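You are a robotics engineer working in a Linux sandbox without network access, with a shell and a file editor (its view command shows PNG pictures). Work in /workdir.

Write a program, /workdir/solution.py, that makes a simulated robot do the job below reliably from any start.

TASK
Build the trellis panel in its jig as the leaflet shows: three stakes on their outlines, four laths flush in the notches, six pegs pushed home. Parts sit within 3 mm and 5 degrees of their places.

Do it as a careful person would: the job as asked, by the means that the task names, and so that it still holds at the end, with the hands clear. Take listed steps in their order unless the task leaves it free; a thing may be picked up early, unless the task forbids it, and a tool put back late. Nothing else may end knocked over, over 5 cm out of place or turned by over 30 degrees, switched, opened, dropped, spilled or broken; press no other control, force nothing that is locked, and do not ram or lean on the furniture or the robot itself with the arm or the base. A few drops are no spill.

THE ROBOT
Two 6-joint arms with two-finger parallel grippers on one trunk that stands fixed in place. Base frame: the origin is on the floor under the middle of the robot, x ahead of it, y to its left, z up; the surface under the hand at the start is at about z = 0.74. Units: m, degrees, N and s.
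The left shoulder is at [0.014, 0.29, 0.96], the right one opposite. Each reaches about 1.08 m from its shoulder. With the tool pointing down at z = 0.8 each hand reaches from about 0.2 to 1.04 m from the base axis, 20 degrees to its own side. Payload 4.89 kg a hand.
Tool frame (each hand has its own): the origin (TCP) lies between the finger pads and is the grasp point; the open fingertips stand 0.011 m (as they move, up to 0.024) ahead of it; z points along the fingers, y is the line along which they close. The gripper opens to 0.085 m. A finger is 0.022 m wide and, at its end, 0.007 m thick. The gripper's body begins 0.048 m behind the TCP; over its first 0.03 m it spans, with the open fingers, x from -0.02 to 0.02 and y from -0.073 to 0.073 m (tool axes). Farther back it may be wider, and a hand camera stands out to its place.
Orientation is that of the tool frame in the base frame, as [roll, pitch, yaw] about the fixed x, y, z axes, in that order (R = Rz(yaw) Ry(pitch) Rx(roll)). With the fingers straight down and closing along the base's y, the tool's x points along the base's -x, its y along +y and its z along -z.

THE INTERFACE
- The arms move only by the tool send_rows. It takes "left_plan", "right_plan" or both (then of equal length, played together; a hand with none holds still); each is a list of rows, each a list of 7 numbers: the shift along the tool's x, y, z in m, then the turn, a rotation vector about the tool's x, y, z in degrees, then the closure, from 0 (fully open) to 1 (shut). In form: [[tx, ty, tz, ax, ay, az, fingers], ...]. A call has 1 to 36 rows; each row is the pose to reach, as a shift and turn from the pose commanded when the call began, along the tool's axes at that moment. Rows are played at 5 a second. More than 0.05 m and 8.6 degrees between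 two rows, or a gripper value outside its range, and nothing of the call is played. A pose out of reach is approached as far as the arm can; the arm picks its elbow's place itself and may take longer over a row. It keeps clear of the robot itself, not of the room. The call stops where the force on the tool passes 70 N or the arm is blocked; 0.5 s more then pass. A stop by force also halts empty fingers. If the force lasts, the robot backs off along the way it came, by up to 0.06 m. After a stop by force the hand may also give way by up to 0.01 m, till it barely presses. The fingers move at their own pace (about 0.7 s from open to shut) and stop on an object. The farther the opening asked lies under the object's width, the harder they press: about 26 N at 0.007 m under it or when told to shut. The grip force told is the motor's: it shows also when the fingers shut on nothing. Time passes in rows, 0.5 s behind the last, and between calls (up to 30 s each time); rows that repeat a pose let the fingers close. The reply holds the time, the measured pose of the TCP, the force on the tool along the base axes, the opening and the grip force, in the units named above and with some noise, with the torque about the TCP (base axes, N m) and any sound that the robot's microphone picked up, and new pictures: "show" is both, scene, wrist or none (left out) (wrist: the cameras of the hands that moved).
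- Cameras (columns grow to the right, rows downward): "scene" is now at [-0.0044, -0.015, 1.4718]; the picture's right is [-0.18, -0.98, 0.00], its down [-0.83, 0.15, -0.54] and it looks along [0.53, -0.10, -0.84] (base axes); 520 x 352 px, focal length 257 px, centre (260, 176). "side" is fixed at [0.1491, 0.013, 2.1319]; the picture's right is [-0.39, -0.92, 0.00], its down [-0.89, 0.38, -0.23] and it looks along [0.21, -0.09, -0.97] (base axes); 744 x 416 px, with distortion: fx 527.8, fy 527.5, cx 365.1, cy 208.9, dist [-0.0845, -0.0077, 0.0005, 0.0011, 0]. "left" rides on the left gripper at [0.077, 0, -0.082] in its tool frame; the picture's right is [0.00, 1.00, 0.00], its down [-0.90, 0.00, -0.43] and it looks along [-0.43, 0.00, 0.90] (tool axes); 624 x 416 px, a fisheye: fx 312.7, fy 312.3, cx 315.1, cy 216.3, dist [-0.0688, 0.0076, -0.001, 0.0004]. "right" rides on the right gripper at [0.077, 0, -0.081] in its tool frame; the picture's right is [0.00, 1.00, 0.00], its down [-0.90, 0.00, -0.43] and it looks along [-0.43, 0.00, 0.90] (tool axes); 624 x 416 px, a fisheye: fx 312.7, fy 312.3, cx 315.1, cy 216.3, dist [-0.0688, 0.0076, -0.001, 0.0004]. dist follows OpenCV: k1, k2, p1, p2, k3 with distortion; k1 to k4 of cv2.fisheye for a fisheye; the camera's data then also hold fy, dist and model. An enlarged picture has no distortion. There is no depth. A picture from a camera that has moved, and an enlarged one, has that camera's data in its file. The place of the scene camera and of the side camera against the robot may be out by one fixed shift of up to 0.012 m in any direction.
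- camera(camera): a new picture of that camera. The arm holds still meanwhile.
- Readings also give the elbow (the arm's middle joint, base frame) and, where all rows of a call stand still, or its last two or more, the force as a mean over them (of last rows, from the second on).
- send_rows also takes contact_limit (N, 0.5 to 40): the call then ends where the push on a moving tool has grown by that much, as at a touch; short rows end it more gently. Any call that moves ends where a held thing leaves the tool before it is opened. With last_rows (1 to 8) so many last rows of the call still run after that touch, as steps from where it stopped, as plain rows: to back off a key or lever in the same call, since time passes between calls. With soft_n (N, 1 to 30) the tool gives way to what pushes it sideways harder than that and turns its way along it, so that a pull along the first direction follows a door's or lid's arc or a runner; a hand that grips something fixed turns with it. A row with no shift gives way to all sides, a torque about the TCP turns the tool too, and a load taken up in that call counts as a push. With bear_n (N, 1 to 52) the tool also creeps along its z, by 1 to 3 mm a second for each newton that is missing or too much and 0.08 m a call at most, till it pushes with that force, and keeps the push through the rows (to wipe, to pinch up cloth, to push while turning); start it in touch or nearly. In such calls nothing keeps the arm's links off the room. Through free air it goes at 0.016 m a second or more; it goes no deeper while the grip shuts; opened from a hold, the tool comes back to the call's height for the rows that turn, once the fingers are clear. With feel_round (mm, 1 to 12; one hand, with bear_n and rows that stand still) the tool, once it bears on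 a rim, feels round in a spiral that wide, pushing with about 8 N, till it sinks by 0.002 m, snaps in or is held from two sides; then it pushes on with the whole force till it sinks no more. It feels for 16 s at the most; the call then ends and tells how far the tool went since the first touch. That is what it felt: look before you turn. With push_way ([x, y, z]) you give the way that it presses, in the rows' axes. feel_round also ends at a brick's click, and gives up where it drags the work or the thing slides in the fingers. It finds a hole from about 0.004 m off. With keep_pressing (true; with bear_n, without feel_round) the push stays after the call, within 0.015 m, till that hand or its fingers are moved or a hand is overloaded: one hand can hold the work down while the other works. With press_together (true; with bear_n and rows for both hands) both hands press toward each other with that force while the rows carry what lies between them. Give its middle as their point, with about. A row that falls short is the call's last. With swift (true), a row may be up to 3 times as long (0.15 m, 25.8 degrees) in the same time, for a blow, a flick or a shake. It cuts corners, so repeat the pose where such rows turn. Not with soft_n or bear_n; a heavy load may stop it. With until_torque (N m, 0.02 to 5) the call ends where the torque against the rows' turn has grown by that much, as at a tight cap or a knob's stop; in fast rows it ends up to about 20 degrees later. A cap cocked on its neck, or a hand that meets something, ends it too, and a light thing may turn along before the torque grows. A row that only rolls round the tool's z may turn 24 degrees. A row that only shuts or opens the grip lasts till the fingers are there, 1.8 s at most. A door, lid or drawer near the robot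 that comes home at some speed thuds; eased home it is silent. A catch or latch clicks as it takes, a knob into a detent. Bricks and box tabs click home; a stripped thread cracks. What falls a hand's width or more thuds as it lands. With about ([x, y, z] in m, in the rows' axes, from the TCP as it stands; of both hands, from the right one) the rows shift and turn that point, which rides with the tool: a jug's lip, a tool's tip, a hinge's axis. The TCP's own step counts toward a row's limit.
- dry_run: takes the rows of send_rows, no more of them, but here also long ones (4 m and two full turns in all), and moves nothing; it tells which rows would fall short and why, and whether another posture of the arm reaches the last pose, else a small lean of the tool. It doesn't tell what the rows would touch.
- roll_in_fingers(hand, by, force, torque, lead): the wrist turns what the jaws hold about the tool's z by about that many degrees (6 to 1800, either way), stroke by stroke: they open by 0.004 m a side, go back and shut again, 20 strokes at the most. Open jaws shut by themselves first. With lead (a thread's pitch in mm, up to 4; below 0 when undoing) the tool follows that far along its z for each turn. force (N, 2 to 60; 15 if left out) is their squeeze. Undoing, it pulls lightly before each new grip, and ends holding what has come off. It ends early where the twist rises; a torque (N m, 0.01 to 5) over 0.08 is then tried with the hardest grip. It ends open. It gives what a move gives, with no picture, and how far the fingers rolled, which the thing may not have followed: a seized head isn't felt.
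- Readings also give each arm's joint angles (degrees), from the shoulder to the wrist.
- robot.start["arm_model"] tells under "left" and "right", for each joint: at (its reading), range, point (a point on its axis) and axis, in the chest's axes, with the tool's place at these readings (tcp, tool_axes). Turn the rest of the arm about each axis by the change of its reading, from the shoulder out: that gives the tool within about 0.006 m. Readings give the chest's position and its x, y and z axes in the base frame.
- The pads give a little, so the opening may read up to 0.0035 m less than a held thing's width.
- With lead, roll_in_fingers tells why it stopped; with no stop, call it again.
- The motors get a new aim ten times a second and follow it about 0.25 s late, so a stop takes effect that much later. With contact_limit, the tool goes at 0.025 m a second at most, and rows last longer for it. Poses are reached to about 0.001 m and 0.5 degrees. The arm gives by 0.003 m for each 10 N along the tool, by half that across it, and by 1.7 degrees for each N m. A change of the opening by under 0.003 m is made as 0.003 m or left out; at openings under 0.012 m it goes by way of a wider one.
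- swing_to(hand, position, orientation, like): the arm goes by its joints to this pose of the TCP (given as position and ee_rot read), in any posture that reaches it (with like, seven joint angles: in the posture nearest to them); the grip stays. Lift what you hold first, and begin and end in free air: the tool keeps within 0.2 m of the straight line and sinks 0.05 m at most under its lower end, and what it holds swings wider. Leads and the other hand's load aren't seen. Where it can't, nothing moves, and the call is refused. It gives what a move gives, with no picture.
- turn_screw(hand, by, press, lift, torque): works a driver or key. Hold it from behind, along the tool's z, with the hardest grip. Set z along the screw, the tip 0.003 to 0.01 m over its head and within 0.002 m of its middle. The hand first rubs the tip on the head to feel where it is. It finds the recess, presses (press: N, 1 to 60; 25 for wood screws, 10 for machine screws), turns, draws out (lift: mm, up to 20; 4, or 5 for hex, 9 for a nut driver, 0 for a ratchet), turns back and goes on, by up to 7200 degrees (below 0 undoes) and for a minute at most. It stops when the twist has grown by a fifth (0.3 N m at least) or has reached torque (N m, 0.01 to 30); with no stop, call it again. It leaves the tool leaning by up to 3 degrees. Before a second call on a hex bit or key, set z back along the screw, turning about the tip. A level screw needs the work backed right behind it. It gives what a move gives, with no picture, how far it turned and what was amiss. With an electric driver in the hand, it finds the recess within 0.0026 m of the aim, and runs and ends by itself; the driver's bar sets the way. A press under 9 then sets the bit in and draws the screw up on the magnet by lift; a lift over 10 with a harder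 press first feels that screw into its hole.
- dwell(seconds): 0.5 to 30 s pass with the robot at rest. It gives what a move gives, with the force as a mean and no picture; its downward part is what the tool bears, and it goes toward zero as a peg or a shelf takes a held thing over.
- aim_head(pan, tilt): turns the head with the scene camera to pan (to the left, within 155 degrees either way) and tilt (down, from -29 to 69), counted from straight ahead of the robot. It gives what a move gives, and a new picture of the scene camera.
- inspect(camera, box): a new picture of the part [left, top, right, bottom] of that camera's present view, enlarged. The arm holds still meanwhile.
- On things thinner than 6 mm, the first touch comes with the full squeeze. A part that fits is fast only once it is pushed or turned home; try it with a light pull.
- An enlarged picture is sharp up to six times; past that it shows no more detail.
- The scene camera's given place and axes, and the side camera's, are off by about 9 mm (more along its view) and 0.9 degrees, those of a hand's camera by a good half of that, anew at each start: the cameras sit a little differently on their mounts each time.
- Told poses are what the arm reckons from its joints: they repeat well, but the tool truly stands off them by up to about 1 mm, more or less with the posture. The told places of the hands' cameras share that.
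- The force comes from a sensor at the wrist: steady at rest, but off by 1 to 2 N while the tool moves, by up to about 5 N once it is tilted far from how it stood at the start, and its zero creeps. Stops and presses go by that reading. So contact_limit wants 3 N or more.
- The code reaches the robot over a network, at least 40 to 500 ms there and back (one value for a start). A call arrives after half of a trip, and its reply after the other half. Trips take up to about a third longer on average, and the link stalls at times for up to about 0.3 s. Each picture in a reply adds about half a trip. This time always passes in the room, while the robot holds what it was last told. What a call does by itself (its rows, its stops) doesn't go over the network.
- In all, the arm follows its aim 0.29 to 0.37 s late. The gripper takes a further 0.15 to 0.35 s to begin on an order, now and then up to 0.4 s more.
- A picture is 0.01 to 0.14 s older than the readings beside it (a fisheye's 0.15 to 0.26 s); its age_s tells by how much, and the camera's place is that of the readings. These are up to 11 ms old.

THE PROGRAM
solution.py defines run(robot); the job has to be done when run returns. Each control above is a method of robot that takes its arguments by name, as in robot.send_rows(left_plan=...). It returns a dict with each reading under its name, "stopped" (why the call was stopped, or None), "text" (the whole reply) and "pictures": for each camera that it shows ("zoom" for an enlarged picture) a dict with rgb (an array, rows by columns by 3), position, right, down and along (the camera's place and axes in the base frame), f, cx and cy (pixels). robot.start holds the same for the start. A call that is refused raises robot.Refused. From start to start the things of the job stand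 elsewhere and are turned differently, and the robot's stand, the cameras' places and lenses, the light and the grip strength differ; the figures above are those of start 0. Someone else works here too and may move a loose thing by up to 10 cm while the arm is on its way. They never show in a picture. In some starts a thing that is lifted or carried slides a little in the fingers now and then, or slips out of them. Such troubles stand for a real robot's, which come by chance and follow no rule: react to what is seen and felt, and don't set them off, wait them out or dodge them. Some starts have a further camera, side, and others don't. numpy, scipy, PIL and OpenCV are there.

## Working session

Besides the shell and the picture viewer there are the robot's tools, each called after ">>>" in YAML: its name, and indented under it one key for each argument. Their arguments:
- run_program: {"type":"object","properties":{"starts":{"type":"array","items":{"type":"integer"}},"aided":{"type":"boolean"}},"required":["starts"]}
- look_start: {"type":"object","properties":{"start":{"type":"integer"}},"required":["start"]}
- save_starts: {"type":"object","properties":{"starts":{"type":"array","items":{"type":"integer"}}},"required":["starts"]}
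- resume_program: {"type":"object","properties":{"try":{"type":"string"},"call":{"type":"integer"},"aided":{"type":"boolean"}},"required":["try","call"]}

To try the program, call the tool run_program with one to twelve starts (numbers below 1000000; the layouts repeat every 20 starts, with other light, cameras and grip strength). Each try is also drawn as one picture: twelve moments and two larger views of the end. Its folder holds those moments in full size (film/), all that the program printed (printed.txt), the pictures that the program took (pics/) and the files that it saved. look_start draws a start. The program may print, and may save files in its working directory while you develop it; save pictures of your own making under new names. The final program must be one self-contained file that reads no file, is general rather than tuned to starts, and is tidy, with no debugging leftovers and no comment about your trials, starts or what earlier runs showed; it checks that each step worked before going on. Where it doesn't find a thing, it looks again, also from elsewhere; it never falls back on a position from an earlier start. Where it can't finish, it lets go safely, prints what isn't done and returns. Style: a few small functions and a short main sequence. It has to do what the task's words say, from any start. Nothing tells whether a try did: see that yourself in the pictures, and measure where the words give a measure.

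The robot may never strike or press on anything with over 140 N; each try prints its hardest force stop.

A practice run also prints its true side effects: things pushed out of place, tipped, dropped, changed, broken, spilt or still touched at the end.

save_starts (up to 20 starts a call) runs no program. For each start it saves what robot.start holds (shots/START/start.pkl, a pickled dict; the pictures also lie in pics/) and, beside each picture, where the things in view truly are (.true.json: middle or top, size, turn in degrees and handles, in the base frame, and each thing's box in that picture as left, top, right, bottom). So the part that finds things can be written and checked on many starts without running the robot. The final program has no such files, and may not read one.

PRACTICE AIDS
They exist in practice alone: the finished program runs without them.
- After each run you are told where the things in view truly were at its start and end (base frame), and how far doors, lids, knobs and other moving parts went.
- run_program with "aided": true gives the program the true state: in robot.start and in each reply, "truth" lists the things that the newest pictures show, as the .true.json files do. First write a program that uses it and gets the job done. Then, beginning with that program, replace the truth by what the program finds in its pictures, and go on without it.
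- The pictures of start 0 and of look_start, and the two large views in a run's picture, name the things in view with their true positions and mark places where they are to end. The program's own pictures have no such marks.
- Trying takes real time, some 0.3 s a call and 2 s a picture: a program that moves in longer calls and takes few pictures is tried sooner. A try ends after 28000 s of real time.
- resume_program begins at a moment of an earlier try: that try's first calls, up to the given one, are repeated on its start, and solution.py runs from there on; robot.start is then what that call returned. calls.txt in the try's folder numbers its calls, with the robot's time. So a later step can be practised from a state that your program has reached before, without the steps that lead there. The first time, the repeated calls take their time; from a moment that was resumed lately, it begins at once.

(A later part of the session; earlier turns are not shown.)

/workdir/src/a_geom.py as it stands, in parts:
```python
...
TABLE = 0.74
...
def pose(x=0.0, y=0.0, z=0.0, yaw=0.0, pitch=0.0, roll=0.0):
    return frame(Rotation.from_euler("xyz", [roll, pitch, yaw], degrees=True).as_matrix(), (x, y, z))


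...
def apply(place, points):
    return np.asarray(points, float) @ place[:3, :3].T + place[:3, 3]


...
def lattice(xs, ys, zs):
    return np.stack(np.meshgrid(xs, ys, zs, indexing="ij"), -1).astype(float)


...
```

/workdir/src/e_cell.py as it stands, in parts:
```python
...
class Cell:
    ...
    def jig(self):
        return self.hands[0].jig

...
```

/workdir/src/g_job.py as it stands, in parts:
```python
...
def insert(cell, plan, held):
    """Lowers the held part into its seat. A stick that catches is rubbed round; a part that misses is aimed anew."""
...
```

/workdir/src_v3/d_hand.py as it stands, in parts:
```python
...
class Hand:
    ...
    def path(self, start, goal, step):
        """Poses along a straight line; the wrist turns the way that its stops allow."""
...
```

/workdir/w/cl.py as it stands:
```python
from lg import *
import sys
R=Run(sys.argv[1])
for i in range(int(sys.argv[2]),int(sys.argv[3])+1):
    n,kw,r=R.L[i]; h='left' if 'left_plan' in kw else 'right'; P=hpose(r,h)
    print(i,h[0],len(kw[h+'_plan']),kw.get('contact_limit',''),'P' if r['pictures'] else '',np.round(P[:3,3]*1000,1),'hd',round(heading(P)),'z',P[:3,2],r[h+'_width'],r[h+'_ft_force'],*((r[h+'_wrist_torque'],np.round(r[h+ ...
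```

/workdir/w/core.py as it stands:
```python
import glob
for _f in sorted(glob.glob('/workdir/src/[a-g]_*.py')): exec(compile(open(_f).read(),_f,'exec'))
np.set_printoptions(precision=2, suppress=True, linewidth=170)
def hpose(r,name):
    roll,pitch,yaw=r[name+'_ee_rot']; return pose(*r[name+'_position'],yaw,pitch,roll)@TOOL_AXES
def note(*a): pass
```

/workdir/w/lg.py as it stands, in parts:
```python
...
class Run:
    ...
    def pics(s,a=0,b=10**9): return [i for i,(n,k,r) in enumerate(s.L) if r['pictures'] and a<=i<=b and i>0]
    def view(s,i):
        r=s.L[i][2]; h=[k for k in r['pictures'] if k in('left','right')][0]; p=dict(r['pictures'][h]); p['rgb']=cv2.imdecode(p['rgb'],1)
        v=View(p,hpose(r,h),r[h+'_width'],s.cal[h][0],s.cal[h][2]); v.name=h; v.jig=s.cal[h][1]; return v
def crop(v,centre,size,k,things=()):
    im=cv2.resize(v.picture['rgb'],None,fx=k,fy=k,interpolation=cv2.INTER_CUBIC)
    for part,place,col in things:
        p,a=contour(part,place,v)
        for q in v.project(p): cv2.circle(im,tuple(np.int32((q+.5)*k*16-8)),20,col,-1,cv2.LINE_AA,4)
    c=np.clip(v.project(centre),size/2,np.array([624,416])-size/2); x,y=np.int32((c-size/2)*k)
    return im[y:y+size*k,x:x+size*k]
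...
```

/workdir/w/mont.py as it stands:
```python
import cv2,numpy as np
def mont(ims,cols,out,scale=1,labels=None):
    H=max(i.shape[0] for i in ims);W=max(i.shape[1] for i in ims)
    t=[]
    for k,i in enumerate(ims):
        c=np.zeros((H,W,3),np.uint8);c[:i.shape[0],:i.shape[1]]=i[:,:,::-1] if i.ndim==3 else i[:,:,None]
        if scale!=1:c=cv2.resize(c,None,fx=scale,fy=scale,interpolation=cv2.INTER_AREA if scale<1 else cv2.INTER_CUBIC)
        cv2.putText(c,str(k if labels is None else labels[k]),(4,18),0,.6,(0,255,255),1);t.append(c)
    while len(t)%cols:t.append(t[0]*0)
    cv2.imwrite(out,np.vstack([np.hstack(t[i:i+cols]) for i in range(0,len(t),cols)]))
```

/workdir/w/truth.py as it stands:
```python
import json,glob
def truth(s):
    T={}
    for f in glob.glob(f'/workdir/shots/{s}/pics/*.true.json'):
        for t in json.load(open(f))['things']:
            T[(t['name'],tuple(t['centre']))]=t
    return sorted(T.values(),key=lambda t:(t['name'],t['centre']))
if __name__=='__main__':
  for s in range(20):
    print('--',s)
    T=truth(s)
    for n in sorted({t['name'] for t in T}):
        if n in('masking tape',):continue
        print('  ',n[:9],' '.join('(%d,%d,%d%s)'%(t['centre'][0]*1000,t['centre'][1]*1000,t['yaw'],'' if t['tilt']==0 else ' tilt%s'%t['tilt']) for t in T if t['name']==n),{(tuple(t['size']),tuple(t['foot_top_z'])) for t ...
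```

```bash
cd /workdir/w; awk '$1>=463 && $1<=770' ../runs/031_start40/notes.txt | cut -c1-150; python cl.py 031_start40 702 704 v; python cl.py 031_start40 764 766 v;  python cl.py 031_start40 855 857 v; python cl.py 031_start40 1003 1005 v; grep calib ../runs/031_start40/notes.txt
```

```text
463 !!DROP long lath [33.72 51.6  56.22]
465 FAILED dropped for the test
474 examined peg [ 502.08 -110.3   754.  ] [ 483.12 -112.52  760.95] -0.245 [-0. -0.  1.] 0 0.27
480 examined peg [565.08 -93.8  754.  ] [561.9  -91.21 776.32] -85.311 [-0.74 -0.09  0.67] 0 0.222
488 examined long lath [620.58 218.2  748.  ] [619.49 217.86 748.42] 16.627 [-0. -0.  1.] 0 0.774
488 plans direct:0.2,right,17,1.00,0.032
492 hover 1.0
498 grip 0.198 0.02 29.8
503 in hand [-0.1   0.47 -0.07] [-0.   -0.22  0.11] 0.94
508 lowered [ 0.5  -0.05  0.5 ]
518 pressed 8 -0.023 0.8
526 pressed 8 0.176 1.8
553 examined long lath [832.   118.77 748.  ] [832.   118.77 748.  ] 37.5 [0. 0. 1.] 0 0
559 examined long lath [567.75 425.88 748.  ] [567.75 425.88 748.  ] 37.5 [0. 0. 1.] 0 0
565 examined long lath [795.03 415.24 748.  ] [795.03 415.24 748.  ] 37.5 [0. 0. 1.] 0 0
573 examined long lath [859.27  89.04 748.  ] [859.27  89.04 748.  ] -0.0 [0. 0. 1.] 0 0
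573 FAILED no loose long lath was found
592 examined long lath [ 761.25 -233.4   748.  ] [ 761.25 -233.4   748.  ] 90.0 [0. 0. 1.] 0 0
602 examined long lath [ 544.93 -277.62  748.  ] [ 533.11 -279.08  747.98] -3.019 [-0. -0.  1.] 180 0.106
608 examined long lath [758.67 -54.38 748.  ] [768.01 -64.75 750.21] -88.284 [0.   0.02 1.  ] 90 0.103
614 examined long lath [ 563.25 -299.4   748.  ] [ 563.25 -299.4   748.  ] -0.0 [0. 0. 1.] 0 0
620 examined long lath [ 626.79 -136.87  748.  ] [ 624.94 -136.93  747.9 ] 89.847 [-0.  0.  1.] 0 0.207
626 examined long lath [ 466.93 -118.62  748.  ] [ 470.37 -134.8   747.79] 89.876 [ 0. -0.  1.] 0 0.21
632 examined long lath [ 518.25 -137.4   748.  ] [ 531.81 -137.58  745.06] 91.096 [0.03 0.01 1.  ] 0 0.284
640 examined long lath [ 187.93 -433.62  748.  ] [ 187.93 -433.62  748.  ] 90.0 [0. 0. 1.] 0 0
647 examined long lath [533.67  65.62 748.  ] [533.67  65.62 748.  ] -0.0 [0. 0. 1.] 0 0
654 examined long lath [572.67 -75.38 748.  ] [566.36 -63.8  748.01] -0.975 [-0. -0.  1.] 180 0.104
661 examined long lath [764.68  68.67 748.  ] [764.68  68.67 748.  ] 37.5 [0. 0. 1.] 0 0
668 examined long lath [ 220.93 -202.62  748.  ] [ 220.93 -202.62  748.  ] 117.5 [0. 0. 1.] 0 0
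674 examined long lath [ 273.5  -388.45  748.  ] [ 273.5  -388.45  748.  ] 90.0 [0. 0. 1.] 0 0
674 FAILED no loose long lath was found
696 examined long lath [757.04 -24.58 748.  ] [766.89 -18.28 749.4 ] -88.507 [0.01 0.01 1.  ] 90 0.103
702 examined long lath [ 546.6  -278.62  748.  ] [ 546.6  -278.62  748.  ] -0.0 [0. 0. 1.] 0 0
704 !!stop stopped in row 6 (right hand): the force on the tool passed its limit at 70 N (the readings are from after the stop); the commanded pose is
704 FAILED stopped in row 6 (right hand): the force on the tool passed its limit at 70 N (the readings are from after the stop)
722 examined long lath [756.4  -26.79 748.  ] [767.12 -18.06 748.28] 91.626 [-0.   -0.01  1.  ] -90 0.103
732 examined long lath [ 561.4 -278.9  748. ] [ 561.4 -278.9  748. ] -0.0 [0. 0. 1.] 0 0
738 examined long lath [ 561.4  -299.79  748.  ] [ 561.4  -299.79  748.  ] -0.0 [0. 0. 1.] 0 0
745 examined long lath [535.55  63.52 748.  ] [535.55  63.52 748.  ] -0.0 [0. 0. 1.] 0 0
752 examined long lath [ 626.5  -138.59  748.  ] [ 631.9  -138.47  728.46] -87.096 [-0.1   0.02  0.99] 180 0.29
758 examined long lath [ 519.4  -137.79  748.  ] [ 510.98 -135.87  750.15] 89.57 [-0.04 -0.01  1.  ] 0 0.231
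764 examined long lath [ 582.4 -101.9  748. ] [ 591.33 -109.99  747.98] -90.1 [ 0. -0.  1.] 180 0.127
766 !!stop stopped in row 17 (left hand): the force on the tool passed its limit at 70 N (the readings are from after the stop); the commanded pose is
766 FAILED stopped in row 17 (left hand): the force on the tool passed its limit at 70 N (the readings are from after the stop)
702 r 2  P [ 529.7 -234.7  925.8] hd -70 z [-0.13  0.35  0.93] 0.0852 [-2.3, 2.1, 0.7] [-0.22, -0.33, 0.05] [ 17.  11.   0. 115. 127. 112.  86.] [0.135, -0.39, 1.377] 
703 r 24   [ 740.8 -455.2  925.2] hd 70 z [-0.12 -0.35  0.93] 0.0852 [1.9, -2.5, 0.3] [0.3, 0.23, 0.15] [-22.  28.   0.  90. 117.  68. -92.] [0.2489, -0.489, 1.3339] 
704 r 6   [ 931.9 -450.6  927.3] hd 70 z [-0.12 -0.35  0.93] 0.0848 [-2.6, -1.3, 0.9] [0.18, 0.0, 0.04] [-17.  56.   0.  42.  98.  68. -86.] [0.397, -0.5148, 1.2] row 6 (
764 r 2  P [566.3 -58.5 926.2] hd -70 z [-0.13  0.35  0.93] 0.0852 [-2.5, 2.4, 0.8] [-0.25, -0.36, 0.07] [ 31.  27.   0.  91. 113. 112. 102.] [0.219, -0.3139, 1.3398] 
765 r 16   [ 420.5 -619.  1080.4] hd 0 z [-0.   -0.01  1.  ] 0.0852 [-0.8, 0.2, 0.7] [-0.04, -0.1, -0.02] [-48. -13.   0. 111.  97.  90. -48.] [-0.001, -0.3423, 1.3729] 
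766 l 17   [932.5 295.5 929.9] hd 68 z [-0.14 -0.34  0.93] 0.0852 [0.0, -0.6, 0.3] [0.11, 0.02, 0.01] [  5.  59.   0.  36. 102. 110.  71.] [0.4221, 0.382, 1.1801] row 17 
855 r 7   [ 402.4 -541.2  947.3] hd -50 z [ 0.11 -0.13  0.98] 0.0852 [0.6, -0.6, 0.4] [0.07, 0.07, -0.01] [-42. -10.   0. 126. 107.  89.   8.] [0.0112, -0.3671, 1.3789] 
856 r 2  P [ 402.3 -541.   946.5] hd -50 z [ 0.12 -0.13  0.98] 0.0852 [0.8, -0.8, 0.8] [0.11, 0.1, 0.0] [-42. -10.   0. 126. 107.  89.   8.] [0.0121, -0.3669, 1.379] 
857 r 22   [ 938.5 -455.1  930.5] hd 64 z [-0.18 -0.31  0.93] 0.0772 [-3.8, -2.1, 2.7] [0.16, -0.13, -0.07] [-17.  54.   0.  45. 104.  69. -80.] [0.392, -0.5131, 1.208] row 22 
1003 l 11   [518.1 108.2 926.1] hd -70 z [-0.13  0.35  0.93] 0.0852 [-0.1, 0.2, 0.9] [0.08, -0.02, 0.0] [ 12.   9.   0. 121. 142.  72. -56.] [0.122, 0.4, 1.3801] 
1004 l 2  P [518.  108.1 926.2] hd -70 z [-0.13  0.35  0.93] 0.0852 [0.2, 0.0, 1.1] [0.12, 0.01, -0.01] [ 12.   9.   0. 121. 142.  72. -56.] [0.122, 0.4, 1.3801] 
1005 l 20   [937.3 366.7 922.6] hd 61 z [-0.19 -0.32  0.93] 0.084 [-5.2, 0.7, -0.2] [0.05, -0.18, -0.14] [ -0.  55.   0.  46. 113. 109.  59.] [0.4082, 0.4139, 1.204] row 20 
26 calibrated left [ 547.71 -139.93  752.64] 90.058 0.743 [ 0.76 -0.11  0.74] 2.0
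47 calibrated right [ 547.76 -140.29  751.92] 89.92 0.744 [ 0.76 -0.12  0.74] 2.0
```

View /workdir/runs/031_start40/film.png

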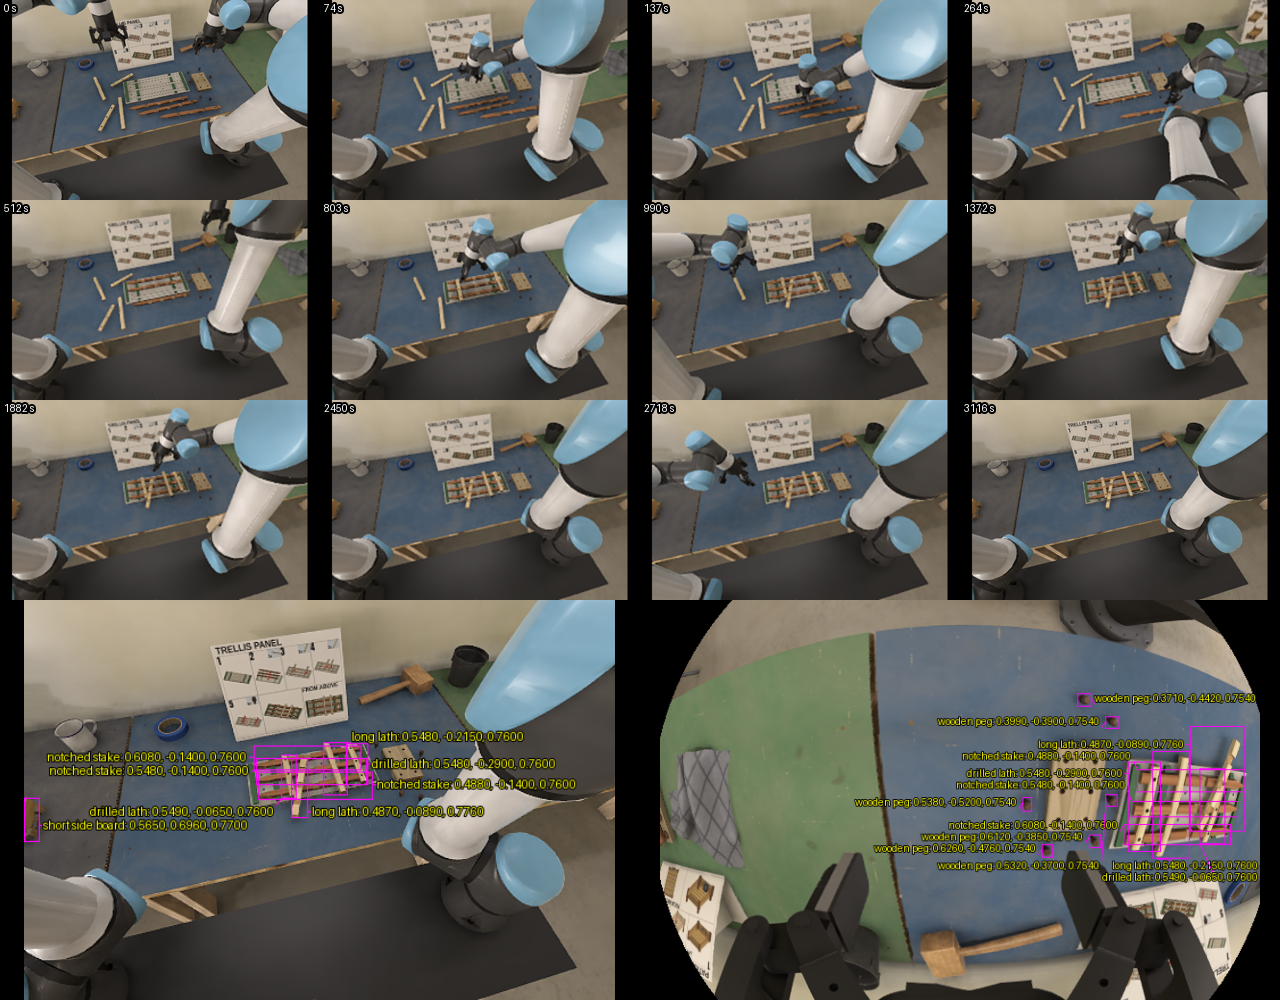

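```bash
cd /workdir/w; cat > t9.py <<'E'
from lg import *
from truth import truth
import collections,re
J={}
for d in glob.glob('/workdir/runs/0*_start*/notes.txt'):
    for l in open(d):
        if 'calibrated left' in l: J[int(d.split('start')[1].split('/')[0])%20]=np.array(re.search(r'\[(.*?)\]',l)[1].split(),float)/1000
D=collections.defaultdict(list)
for s in J:
    for t in truth(s):
        P=pose(*t['centre'],t['yaw']); c=apply(P,lattice(*[(-a/2,a/2) for a in t['size']]).reshape(-1,3))-J[s]*(1,1,0)-(0,0,TABLE)
        D[t['name']].append(c)
print(len(J))
for n,c in D.items(): k=len(c); c=np.vstack(c); print(n,k,c.min(0),c.max(0))
E
python t9.py; python - <<'E'
import cv2,glob,sys
sys.path.insert(0,'/workdir/w')
from mont import mont
ims=[cv2.imread(glob.glob(f'/workdir/shots/{s}/pics/*scene.png')[0])[:,:,::-1] for s in (1,2,3,5,7,9,12,14,16)]
mont(ims,3,'/workdir/w/a.png')
E
```

```text
20
drilled lath 40 [-0.26  0.13  0.  ] [0.18 0.58 0.02]
leaflet 14 [ 0.11 -0.23  0.  ] [0.42 0.34 0.27]
long lath 40 [-0.27  0.2   0.  ] [0.2  0.57 0.02]
notched stake 60 [-0.28 -0.43  0.  ] [0.14 0.3  0.02]
peg holder 19 [-0.1  -0.35  0.  ] [ 0.04 -0.25  0.02]
wooden peg 120 [-0.26 -0.43 -0.01] [0.22 0.05 0.04]
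masking tape 5 [ 0.27  0.39 -0.  ] [0.38 0.51 0.02]
wooden mallet 1 [ 0.24 -0.57 -0.  ] [ 0.42 -0.25  0.06]
```

View /workdir/w/a.png

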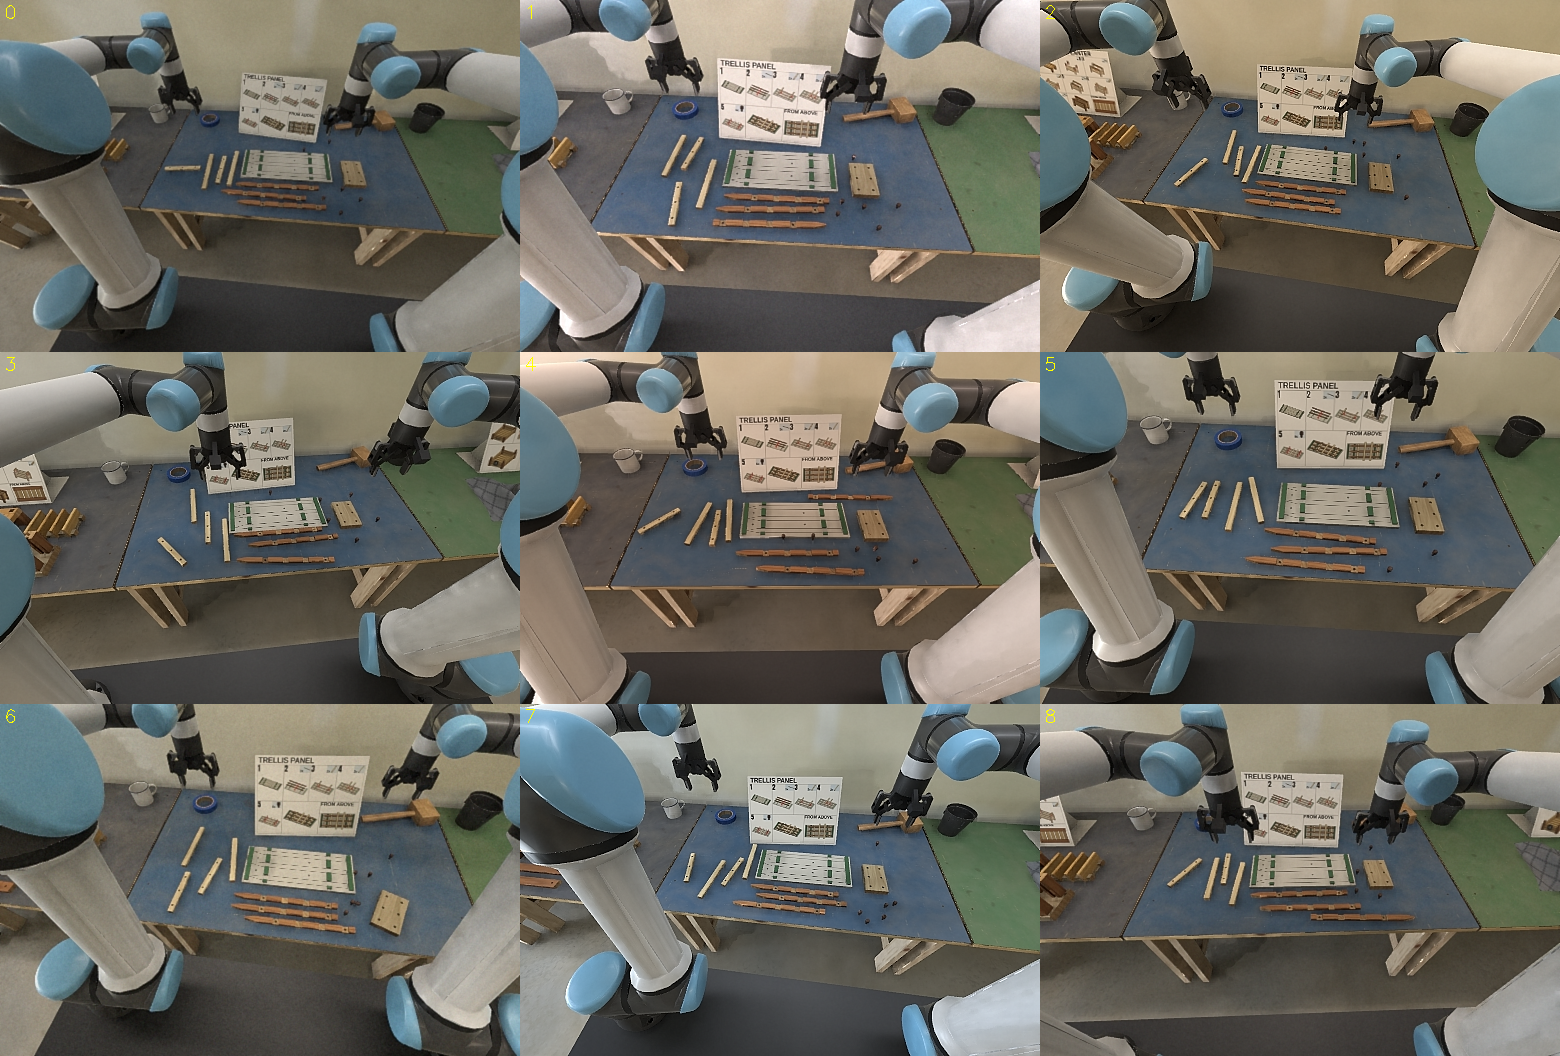

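```bash
cd /workdir/w; awk '$1>=60' ../runs/031_start56/notes.txt | grep -v "pressed\|hover" | cut -c1-140 | head -32; echo; awk '$1>=117 && $1<=300' ../runs/031_start42/notes.txt | grep -v "pressed" | cut -c1-140; cat > t9.py <<'E'
from lg import *
ims=[]
for run,a in (('031_start40',465),('031_start42',165),('031_start56',149),('031_start56',202),('031_start49',190),('031_start40',119)):
    R=Run(run); i=R.pics(a)[0]; v=R.view(i); print(run,i,v.camera[:3,3]); ims.append(crop(v,v.jig[:3,3],400,1)[40:360]); ims[-1]=cv2.resize(ims[-1],None,fx=1.5,fy=1.5,interpolation=cv2.INTER_CUBIC)
mont(ims,3,'a.png')
E
python t9.py
```

```text
64 grip 0.004 0.02 33.7
67 !!stop stopped in row 5 (right hand): the held thing left the tool; the commanded pose is now the measured one
69 FAILED stopped in row 5 (right hand): the held thing left the tool
78 examined stake [690.63 -37.83 748.  ] [694.61 -34.   766.66] 89.88 [ 0.03 -0.02  1.  ] 0 0.375
84 examined stake [516.63 -61.83 748.  ] [513.69 -61.3  747.98] 89.919 [ 0. -0.  1.] 0 0.841
84 plans direct:0.7,right,-90,1.00,0.032
93 grip 0.248 0.02 33.7
98 in hand [-0.69 -0.4  -2.25] [ 0.   -1.19 -0.15] 1.0
103 lowered [ 0.29  0.12 -0.34]
133 examined stake [ 468.17 -236.73  748.  ] [ 466.45 -240.14  747.93] -92.011 [0. 0. 1.] 0 0.779
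133 plans direct:0.7,right,88,1.00,0.032
143 grip 0.149 0.02 34.1
147 !!DROP stake [-110.54   88.19   52.89]
149 FAILED dropped for the test
158 examined peg [ 702.87 -138.26  754.  ] [ 706.08 -132.22  752.39] 41.864 [-0.48  0.09  0.87] 0 0.253
164 examined peg [ 752.37 -135.26  754.  ] [ 752.45 -127.06  760.92] 1.251 [ 0. -0.  1.] 0 0.23
170 examined stake [ 623.37 -160.76  748.  ] [ 610.18 -155.49  773.71] -174.794 [-0.14  0.01  0.99] 0 0.814
170 plans direct:1.0,right,5,0.99,0.032
179 grip -0.025 0.02 34.0
184 in hand [2.84 0.42 1.36] [ 0.   -3.07  0.16] 0.846
189 lowered [ 0.81  0.18 12.12]
190 rubbed [ 1.81  0.28 12.06]
195 in hand [-2.65 -0.34  0.98] [ 0.   -0.52  0.21] 0.385
201 FAILED the stake has shifted in the fingers
210 examined peg [ 652.48 -142.93  754.  ] [ 660.77 -151.63  764.37] -2.186 [-0.54  0.06  0.84] 0 0.278
216 examined stake [ 658.48 -157.93  748.  ] [ 626.6  -153.44  780.65] -174.612 [-0.05 -0.01  1.  ] 180 0.273
229 FAILED no loose stake was found
252 examined stake [ 622.73 -160.26  748.  ] [ 613.17 -154.68  770.73] 5.532 [ 0.01 -0.01  1.  ] 180 0.391
258 examined stake [ 551.78 -133.61  748.  ] [ 551.78 -133.61  748.  ] 10.0 [0. 0. 1.] 0 0
258 FAILED no loose stake was found
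266 examined peg [ 652.25 -143.44  754.  ] [ 633.49 -142.43  761.03] -0.112 [0. 0. 1.] 0 0.108
272 examined peg [ 749.75 -176.44  754.  ] [ 741.36 -171.44  760.71] 173.272 [-0.74  0.13  0.66] 0 0.211

117 !!DROP stake [ 7.4  48.24 51.61]
119 FAILED dropped for the test
128 examined stake [537.59  13.19 748.  ] [537.82  17.14 762.06] 90.31 [0.   0.09 1.  ] -90 0.541
136 examined stake [374.38  37.4  748.  ] [373.26  35.43 747.99] -88.635 [0. 0. 1.] 0 0.772
136 plans direct:0.7,left,-89,1.00,0.032
139 hover 0.957
145 grip -0.284 0.02 41.8
151 in hand [-0.11  0.17 -0.27] [-0.    0.05 -0.21] 0.967
156 lowered [ 0.11  0.03 -0.34]
199 examined stake [ 919.07 -346.59  748.  ] [ 919.07 -346.59  748.  ] 102.5 [0. 0. 1.] 0 0
199 FAILED no loose stake was found
210 examined stake [545.17  11.57 748.  ] [538.98  15.9  760.31] 90.337 [0.   0.02 1.  ] -90 0.413
223 FAILED no loose stake was found
234 examined stake [546.48   8.6  748.  ] [538.24  17.   761.35] 90.364 [0.   0.07 1.  ] -90 0.472
251 examined stake [532.94  -0.51 748.  ] [536.83  18.66 762.83] 90.736 [0.01 0.12 0.99] -90 0.696
254 plans aside:0.7,right,-89,0.99,0.028
258 hover 0.456
259 FAILED the stake is no longer where it was
270 examined stake [546.33   7.99 748.  ] [538.02  17.2  761.66] 90.38 [0.   0.1  0.99] -90 0.5
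284 examined stake [532.11  -0.52 748.  ] [537.54  18.51 762.18] 90.559 [0.   0.08 1.  ] -90 0.59
287 plans aside:4.7,left,91,1.00,0.028
290 hover 0.675
296 grip 0.199 0.016 41.8
031_start40 468 [ 0.54 -0.14  1.14]
031_start42 178 [0.59 0.01 1.12]
031_start56 152 [ 0.69 -0.04  1.13]
031_start56 204 [ 0.69 -0.04  1.14]
031_start49 197 [ 0.58 -0.09  1.14]
031_start40 122 [ 0.54 -0.14  1.14]
```

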